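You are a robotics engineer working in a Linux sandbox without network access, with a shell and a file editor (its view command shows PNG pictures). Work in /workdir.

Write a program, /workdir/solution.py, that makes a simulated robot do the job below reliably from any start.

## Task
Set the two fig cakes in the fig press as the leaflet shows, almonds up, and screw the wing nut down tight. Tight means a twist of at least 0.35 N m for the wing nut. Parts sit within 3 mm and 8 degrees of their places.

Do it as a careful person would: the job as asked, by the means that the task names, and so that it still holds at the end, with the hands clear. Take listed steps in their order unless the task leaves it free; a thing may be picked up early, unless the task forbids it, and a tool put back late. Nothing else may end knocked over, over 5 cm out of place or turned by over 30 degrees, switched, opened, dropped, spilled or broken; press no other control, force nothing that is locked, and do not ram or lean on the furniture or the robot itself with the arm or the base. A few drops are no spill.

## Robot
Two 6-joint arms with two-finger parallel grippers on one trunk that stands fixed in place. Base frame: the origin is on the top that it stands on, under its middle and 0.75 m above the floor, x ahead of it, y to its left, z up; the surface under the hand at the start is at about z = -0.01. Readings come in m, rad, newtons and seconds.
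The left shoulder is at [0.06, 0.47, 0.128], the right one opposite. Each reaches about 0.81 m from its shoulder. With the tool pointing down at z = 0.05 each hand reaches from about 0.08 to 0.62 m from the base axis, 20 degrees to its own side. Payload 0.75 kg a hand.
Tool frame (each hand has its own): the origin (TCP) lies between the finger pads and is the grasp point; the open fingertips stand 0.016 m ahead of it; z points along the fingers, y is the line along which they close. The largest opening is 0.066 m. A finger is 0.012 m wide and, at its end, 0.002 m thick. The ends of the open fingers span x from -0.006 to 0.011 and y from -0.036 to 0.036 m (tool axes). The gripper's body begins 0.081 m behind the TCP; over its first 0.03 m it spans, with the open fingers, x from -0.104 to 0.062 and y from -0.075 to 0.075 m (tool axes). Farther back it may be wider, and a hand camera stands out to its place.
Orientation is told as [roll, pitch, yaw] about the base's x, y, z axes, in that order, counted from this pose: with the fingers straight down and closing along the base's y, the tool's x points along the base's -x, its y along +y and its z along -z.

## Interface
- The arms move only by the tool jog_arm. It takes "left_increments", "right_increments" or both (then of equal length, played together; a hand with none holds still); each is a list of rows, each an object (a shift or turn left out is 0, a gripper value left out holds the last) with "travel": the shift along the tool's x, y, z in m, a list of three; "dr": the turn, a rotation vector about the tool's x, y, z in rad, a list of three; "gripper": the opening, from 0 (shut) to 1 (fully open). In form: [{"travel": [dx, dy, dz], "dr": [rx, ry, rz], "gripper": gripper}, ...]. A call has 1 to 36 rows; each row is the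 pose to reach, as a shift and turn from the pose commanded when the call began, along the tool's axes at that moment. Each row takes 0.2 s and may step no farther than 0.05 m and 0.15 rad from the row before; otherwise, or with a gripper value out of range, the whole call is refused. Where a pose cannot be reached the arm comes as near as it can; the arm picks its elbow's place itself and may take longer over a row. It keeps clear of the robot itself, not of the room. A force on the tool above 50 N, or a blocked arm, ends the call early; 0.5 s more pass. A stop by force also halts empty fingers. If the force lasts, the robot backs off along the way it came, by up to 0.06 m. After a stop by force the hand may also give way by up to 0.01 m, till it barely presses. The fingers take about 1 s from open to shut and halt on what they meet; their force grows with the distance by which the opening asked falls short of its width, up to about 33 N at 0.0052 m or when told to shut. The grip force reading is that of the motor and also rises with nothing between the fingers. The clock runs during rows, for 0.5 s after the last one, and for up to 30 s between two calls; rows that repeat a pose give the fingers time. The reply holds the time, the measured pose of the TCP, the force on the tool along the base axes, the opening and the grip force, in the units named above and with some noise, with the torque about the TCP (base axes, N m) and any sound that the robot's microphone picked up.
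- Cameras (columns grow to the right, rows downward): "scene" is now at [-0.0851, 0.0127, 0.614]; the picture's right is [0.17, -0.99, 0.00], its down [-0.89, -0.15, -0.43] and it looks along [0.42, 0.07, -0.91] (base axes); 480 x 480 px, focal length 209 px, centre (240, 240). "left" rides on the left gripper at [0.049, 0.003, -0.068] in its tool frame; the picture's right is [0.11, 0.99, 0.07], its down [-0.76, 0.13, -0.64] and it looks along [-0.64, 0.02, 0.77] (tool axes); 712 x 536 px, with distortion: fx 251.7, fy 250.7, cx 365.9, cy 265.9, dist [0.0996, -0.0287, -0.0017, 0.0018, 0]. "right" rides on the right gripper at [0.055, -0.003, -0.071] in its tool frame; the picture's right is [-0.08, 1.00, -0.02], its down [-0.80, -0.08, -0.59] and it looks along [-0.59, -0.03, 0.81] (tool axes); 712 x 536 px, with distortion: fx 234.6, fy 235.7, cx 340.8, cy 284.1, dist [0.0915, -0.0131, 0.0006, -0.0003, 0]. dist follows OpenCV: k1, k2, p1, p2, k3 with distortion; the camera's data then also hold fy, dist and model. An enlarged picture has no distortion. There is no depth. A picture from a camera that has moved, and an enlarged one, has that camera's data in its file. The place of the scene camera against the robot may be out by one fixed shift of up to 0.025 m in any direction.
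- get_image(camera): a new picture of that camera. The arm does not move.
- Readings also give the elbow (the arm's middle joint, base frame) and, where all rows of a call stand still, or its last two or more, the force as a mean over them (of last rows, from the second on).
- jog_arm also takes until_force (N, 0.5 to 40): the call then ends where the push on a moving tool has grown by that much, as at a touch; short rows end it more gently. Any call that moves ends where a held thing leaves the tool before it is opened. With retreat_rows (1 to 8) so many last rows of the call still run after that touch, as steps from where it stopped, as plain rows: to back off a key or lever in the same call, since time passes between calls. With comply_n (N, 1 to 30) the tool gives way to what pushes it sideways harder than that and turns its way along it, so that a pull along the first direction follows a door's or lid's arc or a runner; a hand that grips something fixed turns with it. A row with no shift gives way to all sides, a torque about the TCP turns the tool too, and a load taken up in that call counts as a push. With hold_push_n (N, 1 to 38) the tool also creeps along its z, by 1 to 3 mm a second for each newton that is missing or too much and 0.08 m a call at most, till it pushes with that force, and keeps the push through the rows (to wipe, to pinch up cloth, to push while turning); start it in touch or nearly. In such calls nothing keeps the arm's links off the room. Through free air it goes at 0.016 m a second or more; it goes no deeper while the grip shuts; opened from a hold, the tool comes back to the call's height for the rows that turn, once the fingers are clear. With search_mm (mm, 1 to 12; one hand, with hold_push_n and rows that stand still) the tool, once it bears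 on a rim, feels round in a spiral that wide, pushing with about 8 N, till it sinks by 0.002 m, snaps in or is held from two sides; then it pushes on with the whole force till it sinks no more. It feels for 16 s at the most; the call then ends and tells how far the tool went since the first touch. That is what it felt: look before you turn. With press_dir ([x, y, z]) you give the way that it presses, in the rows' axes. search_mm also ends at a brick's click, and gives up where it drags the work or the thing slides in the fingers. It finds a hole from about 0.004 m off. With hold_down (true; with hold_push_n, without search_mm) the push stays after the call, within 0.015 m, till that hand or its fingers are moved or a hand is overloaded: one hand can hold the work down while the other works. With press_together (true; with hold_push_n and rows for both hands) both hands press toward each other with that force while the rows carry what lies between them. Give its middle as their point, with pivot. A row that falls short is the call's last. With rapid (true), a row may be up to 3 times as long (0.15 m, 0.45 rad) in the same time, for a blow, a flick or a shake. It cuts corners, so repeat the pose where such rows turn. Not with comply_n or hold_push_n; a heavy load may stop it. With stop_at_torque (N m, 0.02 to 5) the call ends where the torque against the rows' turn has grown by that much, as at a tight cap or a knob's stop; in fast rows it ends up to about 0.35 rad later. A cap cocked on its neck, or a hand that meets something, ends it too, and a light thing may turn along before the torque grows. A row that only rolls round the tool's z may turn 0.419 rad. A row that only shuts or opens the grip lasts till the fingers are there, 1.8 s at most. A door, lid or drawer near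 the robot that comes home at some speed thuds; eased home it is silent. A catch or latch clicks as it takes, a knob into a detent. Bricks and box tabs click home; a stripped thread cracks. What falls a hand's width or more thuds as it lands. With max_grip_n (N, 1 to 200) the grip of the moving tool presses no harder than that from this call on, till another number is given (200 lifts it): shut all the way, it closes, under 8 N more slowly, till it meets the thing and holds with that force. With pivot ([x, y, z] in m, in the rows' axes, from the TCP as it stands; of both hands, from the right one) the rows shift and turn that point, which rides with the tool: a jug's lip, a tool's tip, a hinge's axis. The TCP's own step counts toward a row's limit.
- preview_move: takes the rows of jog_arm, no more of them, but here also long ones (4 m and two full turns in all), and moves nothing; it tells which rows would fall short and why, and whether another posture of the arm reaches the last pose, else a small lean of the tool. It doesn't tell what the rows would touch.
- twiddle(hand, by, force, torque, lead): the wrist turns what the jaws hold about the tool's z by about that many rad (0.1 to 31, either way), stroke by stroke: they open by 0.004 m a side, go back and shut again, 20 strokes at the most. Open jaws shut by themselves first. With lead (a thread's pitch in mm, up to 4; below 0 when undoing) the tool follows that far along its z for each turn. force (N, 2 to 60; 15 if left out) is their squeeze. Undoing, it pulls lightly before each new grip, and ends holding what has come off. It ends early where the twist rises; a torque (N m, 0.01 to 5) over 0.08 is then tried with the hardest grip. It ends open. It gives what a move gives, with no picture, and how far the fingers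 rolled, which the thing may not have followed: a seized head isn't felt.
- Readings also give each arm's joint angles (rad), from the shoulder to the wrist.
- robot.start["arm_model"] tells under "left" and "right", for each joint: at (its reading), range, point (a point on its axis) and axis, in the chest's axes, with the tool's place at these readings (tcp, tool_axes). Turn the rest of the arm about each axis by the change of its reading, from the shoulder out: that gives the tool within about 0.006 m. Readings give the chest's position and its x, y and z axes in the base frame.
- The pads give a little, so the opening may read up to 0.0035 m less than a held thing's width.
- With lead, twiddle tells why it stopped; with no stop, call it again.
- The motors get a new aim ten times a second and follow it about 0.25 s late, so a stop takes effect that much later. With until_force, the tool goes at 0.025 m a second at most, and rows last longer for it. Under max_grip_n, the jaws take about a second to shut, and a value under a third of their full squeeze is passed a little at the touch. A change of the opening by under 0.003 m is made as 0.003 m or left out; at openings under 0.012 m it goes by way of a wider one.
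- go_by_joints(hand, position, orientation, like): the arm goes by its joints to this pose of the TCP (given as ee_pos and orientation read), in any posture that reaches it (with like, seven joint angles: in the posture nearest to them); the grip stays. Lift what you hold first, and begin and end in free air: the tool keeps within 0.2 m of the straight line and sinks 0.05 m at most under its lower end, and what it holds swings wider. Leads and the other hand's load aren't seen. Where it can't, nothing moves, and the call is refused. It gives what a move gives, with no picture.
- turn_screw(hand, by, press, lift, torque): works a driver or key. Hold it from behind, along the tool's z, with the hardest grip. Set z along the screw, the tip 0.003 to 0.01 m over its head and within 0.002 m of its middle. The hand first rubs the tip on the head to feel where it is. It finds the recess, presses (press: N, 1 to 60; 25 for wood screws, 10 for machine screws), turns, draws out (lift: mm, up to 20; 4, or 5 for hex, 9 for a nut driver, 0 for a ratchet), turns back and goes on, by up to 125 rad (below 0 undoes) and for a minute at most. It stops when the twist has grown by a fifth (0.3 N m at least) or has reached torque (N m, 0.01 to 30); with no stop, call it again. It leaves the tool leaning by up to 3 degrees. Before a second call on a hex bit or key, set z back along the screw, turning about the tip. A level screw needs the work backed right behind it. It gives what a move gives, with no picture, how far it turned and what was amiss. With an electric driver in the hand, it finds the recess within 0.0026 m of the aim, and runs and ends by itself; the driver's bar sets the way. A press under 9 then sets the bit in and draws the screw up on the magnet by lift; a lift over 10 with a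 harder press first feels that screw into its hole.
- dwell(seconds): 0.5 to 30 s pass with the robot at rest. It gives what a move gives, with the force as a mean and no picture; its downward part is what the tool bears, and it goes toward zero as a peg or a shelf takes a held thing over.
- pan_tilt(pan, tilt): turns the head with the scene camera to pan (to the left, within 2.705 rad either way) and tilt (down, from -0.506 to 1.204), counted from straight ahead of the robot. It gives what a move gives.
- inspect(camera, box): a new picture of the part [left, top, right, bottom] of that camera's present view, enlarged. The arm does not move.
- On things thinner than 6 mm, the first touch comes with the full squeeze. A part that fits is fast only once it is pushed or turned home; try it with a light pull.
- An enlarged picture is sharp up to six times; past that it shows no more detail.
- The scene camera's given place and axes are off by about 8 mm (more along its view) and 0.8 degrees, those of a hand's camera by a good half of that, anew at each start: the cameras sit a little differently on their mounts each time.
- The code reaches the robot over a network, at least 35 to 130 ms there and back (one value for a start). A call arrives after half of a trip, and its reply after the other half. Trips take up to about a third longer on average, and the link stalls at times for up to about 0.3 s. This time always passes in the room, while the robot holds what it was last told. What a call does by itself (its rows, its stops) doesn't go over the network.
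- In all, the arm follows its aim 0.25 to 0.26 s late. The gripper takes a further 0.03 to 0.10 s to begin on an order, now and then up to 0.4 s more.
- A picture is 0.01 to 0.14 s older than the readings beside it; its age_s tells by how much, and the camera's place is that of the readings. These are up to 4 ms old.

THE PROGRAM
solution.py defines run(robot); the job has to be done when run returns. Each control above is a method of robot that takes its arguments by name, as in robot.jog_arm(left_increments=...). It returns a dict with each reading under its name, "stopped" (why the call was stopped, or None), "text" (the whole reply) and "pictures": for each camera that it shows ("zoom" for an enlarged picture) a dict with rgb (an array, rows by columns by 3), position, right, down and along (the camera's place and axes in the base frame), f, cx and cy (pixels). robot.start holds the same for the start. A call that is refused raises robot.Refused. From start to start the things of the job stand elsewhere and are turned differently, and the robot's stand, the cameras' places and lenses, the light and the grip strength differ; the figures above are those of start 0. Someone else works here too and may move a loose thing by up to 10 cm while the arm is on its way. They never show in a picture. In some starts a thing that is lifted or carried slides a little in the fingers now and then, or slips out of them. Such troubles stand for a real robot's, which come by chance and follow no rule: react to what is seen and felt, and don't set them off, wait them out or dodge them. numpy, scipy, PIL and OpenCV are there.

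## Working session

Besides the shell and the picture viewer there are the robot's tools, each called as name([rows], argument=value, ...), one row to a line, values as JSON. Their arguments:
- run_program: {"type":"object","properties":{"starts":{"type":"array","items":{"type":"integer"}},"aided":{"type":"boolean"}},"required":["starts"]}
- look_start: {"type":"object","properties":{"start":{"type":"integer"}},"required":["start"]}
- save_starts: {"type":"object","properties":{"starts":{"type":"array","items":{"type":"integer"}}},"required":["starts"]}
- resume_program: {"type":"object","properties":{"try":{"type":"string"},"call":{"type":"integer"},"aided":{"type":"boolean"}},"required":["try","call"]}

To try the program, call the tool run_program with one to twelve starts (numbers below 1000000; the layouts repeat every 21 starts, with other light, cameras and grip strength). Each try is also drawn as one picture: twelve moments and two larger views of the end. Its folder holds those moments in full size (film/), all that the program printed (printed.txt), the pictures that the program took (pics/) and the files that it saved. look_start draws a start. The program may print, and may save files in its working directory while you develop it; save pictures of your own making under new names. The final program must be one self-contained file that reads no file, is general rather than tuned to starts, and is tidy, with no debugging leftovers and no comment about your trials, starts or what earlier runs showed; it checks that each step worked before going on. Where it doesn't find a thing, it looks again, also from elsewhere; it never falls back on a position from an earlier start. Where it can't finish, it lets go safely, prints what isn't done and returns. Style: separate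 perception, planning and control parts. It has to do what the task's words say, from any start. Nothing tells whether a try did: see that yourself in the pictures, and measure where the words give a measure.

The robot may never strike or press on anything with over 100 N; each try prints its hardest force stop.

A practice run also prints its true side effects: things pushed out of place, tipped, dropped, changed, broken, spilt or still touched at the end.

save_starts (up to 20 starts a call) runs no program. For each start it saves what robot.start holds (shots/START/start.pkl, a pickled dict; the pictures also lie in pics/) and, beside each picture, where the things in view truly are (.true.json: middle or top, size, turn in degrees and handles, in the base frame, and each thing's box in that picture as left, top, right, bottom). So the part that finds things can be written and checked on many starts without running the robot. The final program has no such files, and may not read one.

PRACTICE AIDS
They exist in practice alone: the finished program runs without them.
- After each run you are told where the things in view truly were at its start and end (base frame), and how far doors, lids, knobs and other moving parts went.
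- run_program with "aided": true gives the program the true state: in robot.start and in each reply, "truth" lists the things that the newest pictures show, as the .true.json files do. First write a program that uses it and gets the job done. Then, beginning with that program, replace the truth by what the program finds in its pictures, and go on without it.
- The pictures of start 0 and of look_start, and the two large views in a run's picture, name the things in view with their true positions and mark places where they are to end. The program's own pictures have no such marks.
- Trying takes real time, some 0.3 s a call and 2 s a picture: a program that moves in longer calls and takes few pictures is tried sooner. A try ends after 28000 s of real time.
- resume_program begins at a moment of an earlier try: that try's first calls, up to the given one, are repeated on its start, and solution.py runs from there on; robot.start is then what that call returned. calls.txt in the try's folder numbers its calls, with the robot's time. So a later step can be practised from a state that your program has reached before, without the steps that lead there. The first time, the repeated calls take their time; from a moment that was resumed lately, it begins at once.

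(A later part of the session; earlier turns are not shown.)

```bash
cd /workdir && awk '$1>1094' runs/019_start8/out.txt | grep -v "grip ->" | sed 's/  */ /g; s/(.sher.*(. nut/(nut/' | awk '/twist/{printf "%s:%s/%s/%s ", $(NF-6),$(NF-4),$(NF-2),$NF; next}{print "\n" substr($0,1,200)}'; grep "fit#" runs/019_start8/out.txt | awk 'NR%2' | cut -c1-80
```

```text
49:20/0.17/17.8 49:18/0.63/18.0 50:18/0.71/18.0 51:19/0.79/18.2 51:18/0.82/18.2 
1100 TRUTH [('base', [0.222, 0.059, 0.072], -96.0, 0, [-0.007, 0.152]), (nut', [0.222, 0.059, 0.146], 96.0, 0, [0.134, 0.158])]
53:18/0.78/18.2 54:17/0.84/18.4 59:18/0.19/18.2 63:15/0.10/17.8 66:20/0.11/17.8 69:15/0.09/17.8 72:20/0.09/17.8 75:20/0.10/17.8 78:16/0.09/17.8 81:17/0.12/17.8 84:17/0.14/17.8 87:15/0.14/17.8 89:20/0.33/17.8 90:18/0.68/18.2 91:16/0.73/18.2 95:15/0.21/18.2 99:18/0.15/17.8 102:17/0.10/17.8 105:17/0.09/17.8 108:20/0.14/17.8 111:21/0.13/17.8 114:19/0.12/17.8 117:18/0.08/17.8 120:19/0.15/17.8 121:18/0.50/17.8 122:15/0.69/18.2 123:15/0.71/18.4 124:15/0.82/18.5 125:17/0.71/18.5 131:20/0.15/18.0 134:16/0.11/17.8 136:16/0.17/17.8 139:19/0.30/17.8 139:15/0.75/17.8 140:16/0.79/18.0 140:17/0.94/18.0 141:15/0.98/18.2 141:17/1.09/18.2 
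1140 TRUTH [('base', [0.223, 0.058, 0.072], -96.0, 0, [-0.007, 0.152]), (nut', [0.223, 0.058, 0.146], 8.0, 0, [0.133, 0.158])]
142:17/1.14/18.2 143:17/1.22/18.2 143:20/1.43/18.4 
1145 TRUTH [('base', [0.223, 0.058, 0.072], -96.0, 0, [-0.007, 0.152]), (nut', [0.223, 0.058, 0.146], 7.0, 0, [0.133, 0.158])]
145:17/1.48/18.4 148:17/1.12/18.4 148:18/1.48/18.4 149:20/1.53/18.4 153:19/1.08/18.5 156:18/1.07/18.4 157:19/1.39/18.4 
1154 TRUTH [('base', [0.223, 0.056, 0.072], -106.0, 0, [-0.007, 0.152]), (nut', [0.223, 0.056, 0.146], -7.0, 0, [0.133, 0.158])]

1160 rise -> | 159:0.8/-2.5/-3 159:0.2/-1.0/-2 158:0.3/-1.0/-4 157:1.1/-2.1/-3 157:0.6/-1.8/-0 157:0.5/-1.6/-2 157:1.4/1.4/-3 157:0.6/-0.2/-2 157:0.0/-0.2/-2 156:0.3/1.2/-3 156:0.3/1.1/-2 156:0.3/1.1/

1161 TRUTH [('base', [0.224, 0.058, 0.072], -107.0, 0, [-0.007, 0.152]), (nut', [0.224, 0.058, 0.146], -7.0, 0, [0.134, 0.158])]

1161 end t=505 cpu=5
 895  fit#1 nut q=0.58 d=[-0.1 -0.5 -0.1] r=[-0.4 -0.7 -0.6]
 902   fit#3 nut q=0.56 d=[ 0.2 -0.1 -0.1] r=[0.  0.  0.5]
 921   fit#5 nut q=0.53 d=[-0.  -0.4  0. ] r=[-0.  -0.  -0.7]
 929   fit#7 nut q=0.53 d=[ 0.5 -0.4  0. ] r=[-0.  -0.  -0.4]
 936   fit#9 nut q=0.53 d=[ 0.2 -0.5  0. ] r=[-0.  -0.   0.3]
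 946   fit#11 nut q=0.52 d=[ 0.4 -1.4  0. ] r=[0. 0. 0.]
 954   fit#13 nut q=0.56 d=[ 0.8 -0.8  0. ] r=[ 0.   0.  -0.5]
 964   fit#15 nut q=0.56 d=[ 0.5 -0.7  0. ] r=[-0.   0.   0.5]
 973   fit#17 nut q=0.54 d=[ 0.4 -0.7  0. ] r=[ 0.   0.  -0.3]
 980   fit#19 nut q=0.57 d=[ 0.5 -0.8  0. ] r=[ 0.  -0.   0.7]
 990   fit#21 nut q=0.57 d=[ 0.5 -0.5  0. ] r=[-0. -0.  0.]
 999   fit#23 nut q=0.55 d=[-0.2 -0.4  0. ] r=[-0.  -0.  -0.1]
1006   fit#25 nut q=0.55 d=[ 0.2 -0.1  0. ] r=[-0.   0.   0.1]
```

```bash
cd /workdir && wc -l src/*.py && cat src/80_job.py
```

```text
  157 src/00_geometry.py
  144 src/05_solids.py
   80 src/10_parts.py
  266 src/20_views.py
  114 src/25_fit.py
   77 src/27_search.py
  132 src/30_world.py
  316 src/40_plan.py
   19 src/45_leaflet.py
  230 src/50_control.py
   58 src/55_cameras.py
  174 src/60_skills.py
  178 src/80_job.py
 1945 total
# ======================================================================================
# The job
# ======================================================================================

class Job(Worker):
    SETBACKS = 12
    TIGHT = 0.6

    def prepare(self):
        for arm in self.arms.values():
            self.park(arm)
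        whole = self.cameras.picture("scene")
        tiles = self.cameras.scene_tiles(World.AREA)
        self.world = World(self.calibrate(tiles))
        self.cameras.from_scene([whole, *tiles])
        self.world.find_leaflet(whole)
        self.world.survey(TopView(tiles, self.world.table))

    def survey(self):
        for arm in self.arms.values():
            self.park(arm)
        self.world.survey_again(TopView(self.cameras.scene_tiles(World.AREA), self.world.table))

    def recover(self):
        """Backs out, leaves on the table what a hand still holds, and looks at everything anew."""
        for arm in self.arms.values():
            if not arm.parked:
                self.back_out(arm)
                if arm.load:
                    self.set_down(arm, self.planner(arm.load).place_near(arm.hand, arm.tool, arm.grasp()))
                arm.open_to(OPENING)
        self.survey()

    def locate(self, arm, thing, tool):
        doubt = np.vstack([freedom(level=2 * MM, height=1 * MM, yaw=3 * DEG),
                           along_sight(thing, self.cameras.calibration.scene_camera, 4 * MM)])
        arm.open_to(OPENING)
        thing.frame = self.refit(thing, self.look(arm, thing, raised(tool, 45 * MM), 20 * MM), doubt, True).frame

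    def aim_at_seat(self, arm, step, x):
        """Looks at what will guide the load, and tells the seat as this arm's camera sees it."""
        world, kind = self.world, step[0]
        seat = seat_on(world.base, step, x)
        tool = raised(self.tool_for(arm, seat), 20 * MM)
        doubt = freedom(level=1.5 * MM, height=1 * MM)
        if kind == "mould":
            views = self.look(arm, replace(world.base, solids=boss(x)), tool, 45 * MM)
            world.move_press(self.refit(world.base, views, freedom(1.5 * MM, 1 * MM, yaw=0.5 * DEG)))
            return seat_on(world.base, step, x)
        if x:
            guide = min((thing for thing in world.press if thing.kind == "mould"),
                        key=lambda thing: np.linalg.norm(thing.position - seat.frame[:3, 3]))
            meant = guide.at(seat_on(world.base, STEPS[0], x).frame)
        else:
            guide = meant = replace(world.base, kind="stud", solids=STUD_TIP)
        found = self.refit(guide, self.look(arm, guide, tool), doubt)
        return replace(seat, frame=shifted(seat.frame, found.middle() - meant.middle()))

    def present(self, arm, step, x):
        """Brings the load just over what guides it; tells its seat, and the tool's pose to let go at."""
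        seat = self.aim_at_seat(arm, step, x)
        for last in (False, True):
            tool = self.tool_for(arm, seat)
            entry = raised(tool, seat.entry - self.fall(arm, tool, seat))
            self.travel(arm, raised(entry, 20 * MM))
            if not last:
                self.see_load(arm)
        arm.approach(raised(entry, 1.5 * MM), free=7 * MM, within=0.4 * MM)
        return seat, tool

    def insert(self, arm, step, x):
        for _ in range(3):
            seat, tool = self.present(arm, step, x)
            if arm.press_down(raised(tool, -1.5 * MM * (self.fall(arm, tool, seat) < 0.5 * MM)), 8 * MM) < 5.5 * MM:
                thing = self.let_go(arm)
                thing.frame = shifted(thing.frame, thing.at(seat.frame).middle() - thing.middle())
                return self.check(arm, thing, seat)
            self.back_out(arm)
        raise Trouble(f"the {step[0]} did not go in")

    def check(self, arm, thing, seat):
        """Sees whether a part that was let go sits in its seat, or has stuck on its way down."""
        self.travel(arm, arm.goal)
        arm.open_to(OPENING)
        views = self.look(arm, thing, arm.goal, 20 * MM)
        try:
            found = self.refit(thing, views, freedom(1 * MM, 1.5 * MM, 1.5 * DEG, 3 * DEG), True)
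        except Trouble:
            doubt = freedom(1.5 * MM, 3 * MM, 8 * DEG, 6 * DEG)
            stuck = [fit(thing.at(raised(thing.frame, height)), views, doubt, self.neighbours(thing), points=250)
                     for height in np.arange(7 * MM, seat.entry + 5 * MM, 6 * MM)]
            found = self.refit(max(stuck, key=lambda guess: guess.quality), views, doubt / 2, True)
        meant, thing.frame = thing.at(seat.frame), found.frame
        if np.linalg.norm(found.middle() - meant.middle()) > 4.5 * MM:
            raise Trouble(f"the {thing.kind} does not sit in its place")
        self.world.loose.remove(thing)
        self.world.press.append(thing)

    def fill(self, step, x):
        for _ in range(4):
            seat = seat_on(self.world.base, step, x)
            side = np.sign(seat.frame[1, 3] - self.world.base.position[1])
            parts = [thing for thing in self.world.loose if thing.kind == step[0]]
            if not parts:
                raise Trouble(f"no {step[0]} was found")
            thing = max(parts, key=lambda thing: side * thing.position[1])
            move = self.planner(thing).next_move(seat)
            arm = self.take_turn(move.hand)
            self.locate(arm, thing, thing.frame @ move.grasp.frame)
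            move = self.planner(thing).next_move(seat, [move.hand])
            self.take(arm, thing, move.grasp)
            if move.seat is seat:
                return self.insert(arm, step, x)
            self.set_down(arm, move.seat)
        raise Trouble(f"the {step[0]} does not get to the press")

    @staticmethod
    def nut_tool(arm, nut):
        """The upright pose around the nut's hub from which the wrist has room to turn it."""
        hub = pose(nut.outward((0, 0, 9.5)) + PAD[2] * UP, about(2, yaw_of(nut.frame)) @ TOOL_DOWN)
        roll = arm.kin.solve(hub)[5]
        return hub @ pose(rotation=about(2, wrap(roll + 1.15, np.pi) - 1.15 - roll))

    def screw(self):
        """Runs the nut down in half turns; its wings pass between the open fingers on the way back."""
        nut = self.world.press[-1]
        arm = self.take_turn(min(HANDS, key=lambda hand: np.linalg.norm(self.arms[hand].kin.shoulder - nut.position)))
        arm.open_to(OPENING)
        views = self.look(arm, nut, raised(self.nut_tool(arm, nut), 45 * MM))
        nut.frame = self.refit(nut, views, freedom(1.5 * MM, 1.5 * MM, yaw=15 * DEG)).frame
        self.travel(arm, raised(self.nut_tool(arm, nut), 40 * MM))
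        arm.approach(self.nut_tool(arm, nut), free=27 * MM)
        for _ in range(24):
            arm.grip(GRIP_FORCES["nut"])
            if not 12 * MM < arm.width < 24 * MM:
                arm.open_to(OPENING)
                raise Trouble("the fingers did not close on the nut")
            start = arm.angles[5]
            stopped = arm.twist(1.4 - start, 2 * MM, stop_at_torque=0.15)
            turned = arm.angles[5] - start
            tight = stopped and self.tighten(arm)
            arm.open_to(OPENING)
            nut.frame = nut.frame @ pose(-turned / (2 * np.pi) * PITCH * UP, about(2, -turned))
            if tight:
                return arm.rise(35 * MM)
            if arm.twist(arm.kin.solve(self.nut_tool(arm, nut))[5] - arm.wanted[5], stop_at_torque=0.1):
                raise Trouble("the open fingers met the nut")
            nut.frame = self.refit(nut, [self.glance(arm, nut)], freedom(0.7 * MM, yaw=8 * DEG)).frame
            arm.settle(self.nut_tool(arm, nut))
        raise Trouble("the nut does not get tight")

    def tighten(self, arm):
        """Turns on in small steps, leaning on the nut so that the press does not turn along."""
        arm.grip(200)
        for _ in range(45):
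            push, twist = arm.reading("force")[2], arm.reading("wrist_torque")[2]
            if twist > self.TIGHT:
                return True
            if arm.wanted[5] > 2.9:
                break
            arm.twist(np.clip((self.TIGHT - twist) * 5, 1, 3) * DEG * (push > 5), 1 * MM * (push < 13))
        return False

    def work(self):
        self.prepare()
        todo, setbacks = [partial(self.fill, step, x) for step in STEPS for x in step[1]] + [self.screw], 0
        while todo and setbacks < self.SETBACKS:
            try:
                todo[0]()
                todo.pop(0)
            except Trouble as trouble:
                print(f"Setback: {trouble}.")
                setbacks += 1
                self.recover()


def run(robot):
    Job(robot).work()
```

```bash
cd /workdir && cat src/50_control.py src/55_cameras.py
```

```text
# ======================================================================================
# Control: one arm
# ======================================================================================

class Arm:
    """Moves one arm to true poses, making up for its errors, its sag and its friction.

    Each joint is aimed past its wanted angle by its sag and, in the way that it moves, its
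    friction. What error the readings still show is trimmed out: in height by the whole arm,
    sideways by the wrist alone, whose joints stick least.
    """

    MOST_ROWS = 36

    def __init__(self, robot, hand):
        self.robot, self.hand = robot, hand
        self.told = self.kin = Kinematics(robot.start["arm_model"][hand], robot.start["chest position"])
        self.load, self.held_width = None, 0.0
        self.parked = False
        self.last_heights = 0.0, 0.0
        self._read(robot.start)
        self._start_afresh()

    def _read(self, reply):
        self.reply = reply
        rotation = Rotation.from_euler("xyz", self.reading("orientation")).as_matrix() @ TOOL_DOWN
        self.angles = self.told.solve(pose(self.reading("ee_pos"), rotation))

    def _start_afresh(self):
        self.wanted = self.aim = self.angles
        self.way, self.wrist_trim, self.height_trim = np.zeros(6), np.zeros(6), 0.0

    def reading(self, name):
        return np.array(self.reply[f"{self.hand}_{name}"])

    @property
    def tool(self):
        return self.kin.tool(self.angles)

    @property
    def goal(self):
        """The true pose that the tool was last sent to."""
        return self.kin.tool(self.wanted)

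    @property
    def width(self):
        return float(self.reading("grip_width"))

    def hold(self, load):
        """Takes note of a thing in the fingers, given in the tool's frame."""
        self.load, self.held_width = load, self.width

    def grasp(self):
        return Grasp(inverse(self.load.frame), self.width)

    def _check_load(self):
        if self.load and self.width < 0.5 * self.held_width:
            lost, self.load = self.load, None
            raise Trouble(f"the {lost.kind} slipped out of the {self.hand} hand")

    def riders(self):
        """The hand and its load, in the tool's frame."""
        return [Thing("hand", hand_shape(self.width), pose())] + [self.load] * (self.load is not None)

    def points(self):
        """Points all over the hand and its load, in the tool's frame."""
        return np.vstack([hand_points(self.width)] + [
            load.outward(skin(load.solids, 12) / MM) for load in self.riders()[1:]])

    def _aim_for(self, wanted):
        self.way = np.clip(self.way + (wanted - self.wanted) / 0.002, -1, 1)
        self.wanted = wanted
        tool = self.told.tool(wanted)
        lever = np.linalg.norm((tool[:3, 3] - 0.15 * tool[:3, 2] - self.told.shoulder)[:2])
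        sag = np.array([0, -38 * lever, -10, 0, 0, 0]) * 1e-3
        friction = np.array([2, 26 * lever, 5, 0.5, 1.5, 1.5]) * 1e-3
        trimmed = self.told.solve(raised(tool, self.height_trim))
        trimmed = wanted if np.isnan(trimmed).any() else trimmed
        return trimmed + sag + self.way * friction + self.wrist_trim

    def _call(self, control, **arguments):
        try:
            self._read(getattr(self.robot, control)(**arguments))
        except self.robot.Refused as refusal:
            raise Trouble(f"the {self.hand} arm refused: {refusal}") from refusal

    def _jog(self, rows, **options):
        self._call("jog_arm", **{f"{self.hand}_increments": rows}, **options)

    def play(self, path, **options):
        """Runs through joint angles, one to a row; tells why the call was stopped, if it was."""
        begin, self.parked = inverse(self.told.tool(self.aim)), False
        aims = np.array([self._aim_for(wanted) for wanted in path])
        self._jog([{"travel": step[:3, 3].tolist(), "dr": turn_vector(step[:3, :3]).tolist()}
                   for step in begin @ self.told.tool(aims)], **options)
        self.aim = aims[-1]
        if self.reply["stopped"]:
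            self._start_afresh()
        self._check_load()
        return self.reply["stopped"]

    def jump(self, target):
        """Goes through free air by the robot's own planner; after that the aim is known exactly."""
        self._start_afresh()
        self.aim = self._aim_for(self.kin.solve(target))
        told = self.told.tool(self.aim)
        orientation = Rotation.from_matrix(told[:3, :3] @ TOOL_DOWN).as_euler("xyz")
        self._call("go_by_joints", hand=self.hand, position=told[:3, 3].tolist(),
                   orientation=orientation.tolist())

    def follow(self, path, pace=0.03):
        """Goes along a list of joint angles, easing in and out; pace is the longest row."""
        self.last_heights = self.goal[2, 3], self.tool[2, 3]
        path = np.vstack([self.wanted, path])
        tools = self.kin.tool(path)
        steps = inverse(tools[:-1]) @ tools[1:]
        effort = np.maximum(np.linalg.norm(steps[:, :3, 3], axis=1) / pace,
                            np.linalg.norm(turn_vector(steps[:, :3, :3]), axis=1) / 0.11)
        along = np.concatenate([[0], np.cumsum(effort + 1e-9)])
        calls = int(along[-1] // (self.MOST_ROWS - 4)) + 1
        for begin, end in itertools.pairwise(np.linspace(0, along[-1], calls + 1)):
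            count = int(np.ceil(end - begin + min(2, end - begin)))
            speed = np.minimum(np.minimum(np.arange(count), np.arange(count)[::-1]) + 1, 3)
            marks = begin + (end - begin) * np.cumsum(speed) / speed.sum()
            stopped = self.play(np.stack([np.interp(marks, along, column) for column in path.T], axis=1))
            if stopped or np.linalg.norm(self.miss()) > 25 * MM:
                self._start_afresh()
                raise Trouble(f"the {self.hand} arm was stopped: {stopped or 'it fell short'}")

    def swing(self, target):
        """Turns all joints evenly until the tool is at a pose."""
        self.follow(np.linspace(self.wanted, self.kin.solve(target), 13)[1:], pace=0.035)

    def slide(self, target, pace=0.012):
        """Goes straight to a pose."""
        step = inverse(self.goal) @ target
        shares = np.linspace(0, 1, 13)[1:, None]
        turns = Rotation.from_rotvec(shares * turn_vector(step[:3, :3])).as_matrix()
        path = self.kin.solve(self.goal @ pose(shares * step[:3, 3], turns))
        if self.kin.spare(path).min() < 0:
            raise Trouble(f"the {self.hand} arm does not reach")
        self.follow(path, pace)

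    def miss(self):
        return self.goal[:3, 3] - self.tool[:3, 3]

    def held_up(self):
        """Whether something keeps the tool from sinking; friction alone shows as a smaller force."""
        lag = -self.miss()[2]
        return lag > 7 * MM or (lag > 2 * MM and self.reading("force")[2] > 8)

    def trim(self, sideways=0.7, upward=0.7):
        """Takes a share of the present miss into the aim of the moves to come.

        A tool that has run ahead in height, and only waits for its goal, needs no trim.
        """
        sent, gone = self.goal[2, 3] - self.last_heights[0], self.tool[2, 3] - self.last_heights[1]
        if abs(gone) < 0.5 * MM and self.miss()[2] * sent < 0:
            upward = 0.0
        swings = (self.kin.tool(self.angles + 1e-4 * np.eye(6)[3:5])[:, :3, 3] - self.tool[:3, 3]) / 1e-4
        change = np.linalg.solve(np.vstack([swings, UP]).T, self.miss() * (sideways, sideways, upward))
        self.wrist_trim[3:5] = np.clip(self.wrist_trim[3:5] + change[:2], -0.03, 0.03)
        self.height_trim = np.clip(self.height_trim + change[2], -15 * MM, 15 * MM)

    def approach(self, target, free, within=0.5 * MM):
        """Comes down to a pose in ever shorter steps, trimming after each.

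        Above the height `free` over the pose nothing can be in the way; below, it feels for that.
        """
        gap = max(self.goal[2, 3] - target[2, 3], free + 10 * MM)
        self.slide(raised(target, gap))
        for _ in range(60):
            guarded = gap <= free + 1e-6
            aligned = np.linalg.norm(self.miss()[:2]) < within
            if not guarded:
                gap = max(free, gap - np.clip((gap - free) / 2, 4 * MM, 25 * MM))
            else:
                gap = max(0, gap - (4 * MM if aligned or gap > 7 * MM else 1 * MM))
            self.slide(raised(target, gap))
            if guarded and self.held_up():
                raise Trouble(f"something is in the way of the {self.hand} hand")
            self.trim()
            if gap == 0:
                return

    def press_down(self, target, gentle=0.0):
        """Sinks toward a pose until it is there or is held up; tells how high over it the tool is."""
        start = self.goal[2, 3] - target[2, 3]
        gap = start
        while gap > 0:
            gap = max(0, gap - (2 * MM if start - gap < gentle else 4 * MM))
            self.slide(raised(target, gap))
            if self.held_up():
                break
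            self.trim(sideways=0.4, upward=0.3 * (self.reading("force")[2] < 5))
        return self.tool[2, 3] - target[2, 3]

    def rise(self, height):
        """Goes straight up, in short steps at first."""
        start = self.goal
        for gap in (*[gap for gap in np.array([3, 7, 13, 22, 35, 50]) * MM if gap < height], height):
            self.slide(raised(start, gap))
            self.trim(sideways=0.5, upward=0.3)

    def settle(self, target):
        """Makes a small move, and trims until the tool stands there."""
        for _ in range(4):
            self.slide(target)
            if np.linalg.norm(self.miss() * (1, 1, 0.5)) < 0.6 * MM:
                break
            self.trim(upward=0.5)

    def twist(self, angle, advance=0.0, **options):
        """Turns the tool about its z, while it advances along it; tells whether it was stopped."""
        shares = np.linspace(0, 1, int(abs(angle) / 0.125) + 2)[1:]
        steps = pose(np.outer(shares, advance * UP), about(2, shares * angle))
        return bool(self.play(self.kin.solve(self.goal @ steps), **options))

    def rest(self):
        self._call("dwell", seconds=0.5)
        self._check_load()

    def open_to(self, width):
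        self._jog([{"gripper": float(np.clip(width / OPENING, 0, 1))}] * 2)
        self.load = None

    def grip(self, force):
        self._jog([{"gripper": 0.0}] * 4, max_grip_n=force)


# ======================================================================================
# Control: taking pictures
# ======================================================================================

class Cameras:
    """Takes pictures and, once there is a calibration, gives them their cameras' true poses."""

    TILE = 100

    def __init__(self, robot):
        self.robot = robot
        self.calibration = None
        self.lenses = {}

    def picture(self, camera):
        self.lenses[camera] = self.robot.get_image(camera=camera)["pictures"][camera]
        return View(self.lenses[camera])

    def _enlarged(self, camera, box):
        return View(self.robot.inspect(camera=camera, box=[int(edge) for edge in box])["pictures"]["zoom"])

    def scene_tiles(self, area):
        """Enlarged pictures of the scene camera that together cover an area of the table."""
        whole = View(self.lenses["scene"], self.calibration and self.calibration.scene_camera)
        pixels = whole.project(np.array(list(itertools.product(*np.transpose(area), (-0.01, 0.04)))))[0]
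        low, high = np.maximum(pixels.min(axis=0), 0), np.minimum(pixels.max(axis=0), whole.size)
        starts = [np.linspace(a, b - self.TILE, int((b - a - 6) // (self.TILE - 6)) + 1)
                  for a, b in zip(low, high)]
        corners = np.clip(list(itertools.product(*starts)), 0, whole.size - self.TILE).astype(int)
        ground = whole.project(np.mgrid[(*(slice(a, b, 30j) for a, b in np.transpose(area)),
                                         slice(-0.01, 0.04, 2j))].reshape(3, -1).T)[0]
        tiles = [self._enlarged("scene", [*corner, *corner + self.TILE]) for corner in corners
                 if np.all((ground > corner) & (ground < corner + self.TILE), axis=1).any()]
        return self.from_scene(tiles)

    def from_scene(self, views):
        for view in views if self.calibration else ():
            view.frame = self.calibration.scene_camera
        return views

    def on_hand(self, hand):
        """A hand's camera, in the tool's frame."""
        return View(self.lenses[hand], self.calibration.mount(hand))

    def close_up(self, arm, points, border):
        """An enlarged picture, by an arm's camera, of some points and a border around them."""
        arm.rest()
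        camera = self.on_hand(arm.hand)
        around = border * np.vstack([camera.frame[:3, :2].T, -camera.frame[:3, :2].T])
        pixels = camera.project((carry(inverse(arm.tool), points)[:, None] + around).reshape(-1, 3))[0]
        low, high = np.clip([pixels.min(axis=0), pixels.max(axis=0)], 0, camera.size)
        half = camera.size * max(np.max((high - low) / camera.size), 1 / 6) / 2
        middle = np.clip((low + high) / 2, half, camera.size - half)
        view = self._enlarged(arm.hand, [*middle - half, *middle + half])
        view.frame = self.calibration.hand_camera(arm.hand, self.calibration.angles_at(arm.hand, view))
        return view
```

```bash
cd /workdir && cat src/60_skills.py src/45_leaflet.py
```

```text
# ======================================================================================
# Control: looking at, taking and leaving parts
# ======================================================================================

GRIP_FORCES = {"mould": 25, "cake": 4.5, "follower": 25, "bar": 200, "spring": 20, "washer": 20, "nut": 25}

# Postures for the calibration: bearing from the shoulder toward the middle (degrees), distance
# (m), and the tool's turn, lean and roll (degrees).
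CALIBRATION_POSTURES = [(65, 0.3, 0, -20, 0), (75, 0.46, 0, 0, 0), (55, 0.42, 70, -10, -10),
                        (75, 0.36, 150, 0, 0), (60, 0.22, 60, 10, -15), (80, 0.25, -40, 20, 15),
                        (55, 0.34, -90, -20, 0), (70, 0.47, -160, -20, 0), (70, 0.5, -60, 5, 15)]


class Worker:
    """Both arms, the cameras and what is known of the table."""

    def __init__(self, robot):
        self.arms = {hand: Arm(robot, hand) for hand in HANDS}
        self.cameras = Cameras(robot)
        self.world = None

    def planner(self, thing):
        return Planner(self.world, {hand: arm.kin for hand, arm in self.arms.items()}, thing)

    def park(self, arm):
        if arm.parked:
            return
        home = pose(arm.kin.shoulder * (1, 1, 0) + (0.18, 0, 0.33), TOOL_DOWN)
        if self.world:
            self.travel(arm, home)
        else:
            out = (arm.tool[:3, 3] - arm.kin.shoulder) * (1, 1, 0)
            back = min(0.3 - np.linalg.norm(out), 0) * unit(out)
            arm.slide(raised(shifted(arm.tool, back), 0.33 - arm.tool[2, 3]), pace=0.03)
        arm.jump(home)
        arm.parked = True

    def take_turn(self, hand):
        """Gets the other arm out of the way."""
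        for arm in self.arms.values():
            if arm.hand != hand:
                self.park(arm)
        return self.arms[hand]

    def travel(self, arm, tool, relief=None):
        arm.wrist_trim[:], arm.height_trim = 0, max(arm.height_trim, 0)
        arm.follow(route(arm.kin, arm.wanted, tool, relief or Relief(self.world), arm.points()))

    def calibrate(self, tiles):
        calibration = Calibration({hand: arm.told for hand, arm in self.arms.items()}, tiles)
        for hand, arm in self.arms.items():
            side = np.sign(arm.kin.shoulder[1])
            arm.open_to(OPENING)
            shots = []
            for bearing, distance, spin, lean, roll in CALIBRATION_POSTURES:
                facing = about(2, -side * bearing * DEG)
                leaning = about(2, side * spin * DEG) @ about(0, side * roll * DEG) @ about(1, -lean * DEG)
                arm.swing(pose(arm.kin.shoulder * (1, 1, 0) + facing @ (distance, 0, 0.24),
                               facing @ leaning @ TOOL_DOWN))
                arm.rest()
                shots.append((arm.angles, self.cameras.picture(hand)))
            self.park(arm)
            if calibration.add(hand, shots) < 5:
                raise Trouble(f"the {hand} hand's camera could not be calibrated")
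        calibration.polish()
        self.cameras.calibration = calibration
        for hand, arm in self.arms.items():
            arm.kin = calibration.true_arm(hand)
        return calibration.table

    def neighbours(self, thing):
        return [other for other in self.world.things if other is not thing and other.kind in (*HOLDS, "base")
                and np.linalg.norm(other.middle() - thing.middle()) < 0.2]

    def glance(self, arm, thing, border=12 * MM):
        """A picture of a thing from where the hand is."""
        view = self.cameras.close_up(arm, thing.corners(), border)
        view.riders = [rider.at(arm.tool @ rider.frame) for rider in arm.riders()]
        return view

    def look(self, arm, thing, tool, border=12 * MM):
        """Pictures of a thing from places near a tool pose."""
        relief, views = Relief(self.world), []
        for place in viewpoints(arm.kin, tool, self.cameras.on_hand(arm.hand), thing, arm.riders(),
                                self.neighbours(thing), relief, arm.points()):
            self.travel(arm, place, relief)
            views.append(self.glance(arm, thing, border))
        return views

    def refit(self, thing, views, doubt, may_lean=False):
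        """The thing as pictures show it; a much wider doubt is tried too, and kept if it fits better."""
        others = self.neighbours(thing)
        found = fit(thing, views, doubt, others)
        if found.quality < 0.6:
            wide = np.vstack([2.5 * doubt, freedom(tilt=7 * DEG * may_lean)])
            strayed = fit(thing, views, wide, others)
            if strayed.quality > found.quality + 0.06:
                found = fit(strayed, views, wide / 3, others)
        latest = found if len(views) == 1 else fit(found, views[-1:], freedom(level=0.3 * MM), others, points=150)
        if found.quality < 0.33 or latest.quality < 0.25:
            raise Trouble(f"the {thing.kind} is not where it was expected")
        return found

    def see_load(self, arm):
        """Finds how the load sits in the fingers now."""
        view = self.cameras.close_up(arm, carry(arm.tool, arm.load.corners()), 10 * MM)
        squash = (arm.width + 0.6 * MM) / (CAKE_WIDTH * arm.load.scale) if arm.load.kind == "cake" else 1.0
        view.frame = stretched(self.cameras.calibration.mount(arm.hand), np.array([1, min(squash, 1), 1]))
        view.riders = [Thing("hand", hand_shape(arm.width / min(squash, 1)), pose())]
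        doubt = np.diag([1 * MM, 0.3 * MM, 0.6 * MM, 0.5 * DEG, 2 * DEG, 0.7 * DEG, 0])[:6]
        found = fit(arm.load, [view], doubt)
        slipped = fit(arm.load, [view], doubt * [[4], [1], [8], [2], [6], [2]])
        if slipped.quality > found.quality + 0.04:
            found = fit(slipped, [view], doubt)
        if found.quality < 0.3:
            raise Trouble(f"the {found.kind} is not seen in the {arm.hand} hand")
        arm.load = found

    def take(self, arm, thing, grasp):
        tool = thing.frame @ grasp.frame
        over = thing.corners()[:, 2].max() - carry(tool, hand_points(grasp.opening))[:, 2].min()
        self.travel(arm, raised(tool, over + 15 * MM))
        thing.frame = self.refit(thing, [self.glance(arm, thing)], freedom(level=0.7 * MM)).frame
        tool = thing.frame @ grasp.frame
        arm.open_to(grasp.opening)
        arm.approach(tool, free=over + 3 * MM)
        arm.grip(GRIP_FORCES[thing.kind])
        if not 0.9 * grasp.width - 3.5 * MM < arm.width < grasp.width + 3 * MM:
            arm.open_to(grasp.opening)
            raise Trouble(f"the fingers did not close on the {thing.kind}")
        arm.hold(thing.at(shifted(inverse(arm.tool) @ thing.frame, (0, -(inverse(arm.tool) @ tool)[1, 3], 0))))
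        self.world.loose.remove(thing)
        arm.rise(20 * MM)
        self.see_load(arm)

    def back_out(self, arm):
        """Rises until the hand and its load are clear of everything."""
        arm.rest()
        lift = Relief(self.world).travel_lift(arm.goal, arm.points())
        if lift > 1 * MM:
            arm.rise(lift)

    def tool_for(self, arm, seat):
        """The tool's pose that leaves the load at a seat, or as near over it as the hand can come."""
        roomy = replace(seat, drop=seat.drop + 2 * MM)
        return self.planner(arm.load.at(seat.frame)).best_tool(arm.hand, roomy, arm.grasp())

    @staticmethod
    def fall(arm, tool, seat):
        return arm.load.at(tool @ arm.load.frame).middle()[2] - arm.load.at(seat.frame).middle()[2]

    def let_go(self, arm):
        """Opens the fingers, and tells where the load then is."""
        thing = arm.load.at(arm.tool @ arm.load.frame)
        if arm.miss()[2] < -1.5 * MM:
            arm.height_trim -= arm.miss()[2] + 0.5 * MM
            arm.slide(arm.goal)
        arm.open_to(min(arm.width + 13 * MM, OPENING))
        self.world.loose.append(thing)
        arm.rise(25 * MM)
        return thing

    def set_down(self, arm, seat):
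        """Leaves the load on the table."""
        self.travel(arm, raised(self.tool_for(arm, seat), 20 * MM))
        self.see_load(arm)
        tool = self.tool_for(arm, seat)
        self.travel(arm, raised(tool, 20 * MM))
        arm.approach(raised(tool, 5 * MM), free=3 * MM, within=2 * MM)
        fall, frame = self.fall(arm, tool, seat), tool @ arm.load.frame
        arm.press_down(raised(tool, -1.5 * MM * (fall < 0.5 * MM)), gentle=10 * MM)
        self.let_go(arm).frame = raised(frame, -fall)


# The leaflet's steps: each part, its places along the base and its height there, the height at
# which it first meets what guides it (all in mm), and how far it may drop into its place.
STEPS = [("mould", (BOSS_X, -BOSS_X), PLATE_TOP, BOSS_TOP, 0),
         ("cake", (BOSS_X, -BOSS_X), BOSS_TOP, 76, 34),
         ("follower", (BOSS_X, -BOSS_X), 62, 76, 0),
         ("bar", (0,), 96, STUD_TOP, 0),
         ("spring", (0,), 114, STUD_TOP, 15),
         ("washer", (0,), 144, STUD_TOP, 10),
         ("nut", (0,), 156.3, STUD_TOP, 0)]
NUT_DOWN, PITCH = 149, 1.25 * MM


def seat_on(base, step, x):
    kind, _, height, entry, drop = step
    size = base.scale * MM
    return Seat(base.frame @ pose((x * size, 0, height * size)), (entry - height) * size, drop * size,
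                plumb=kind == "nut")
```

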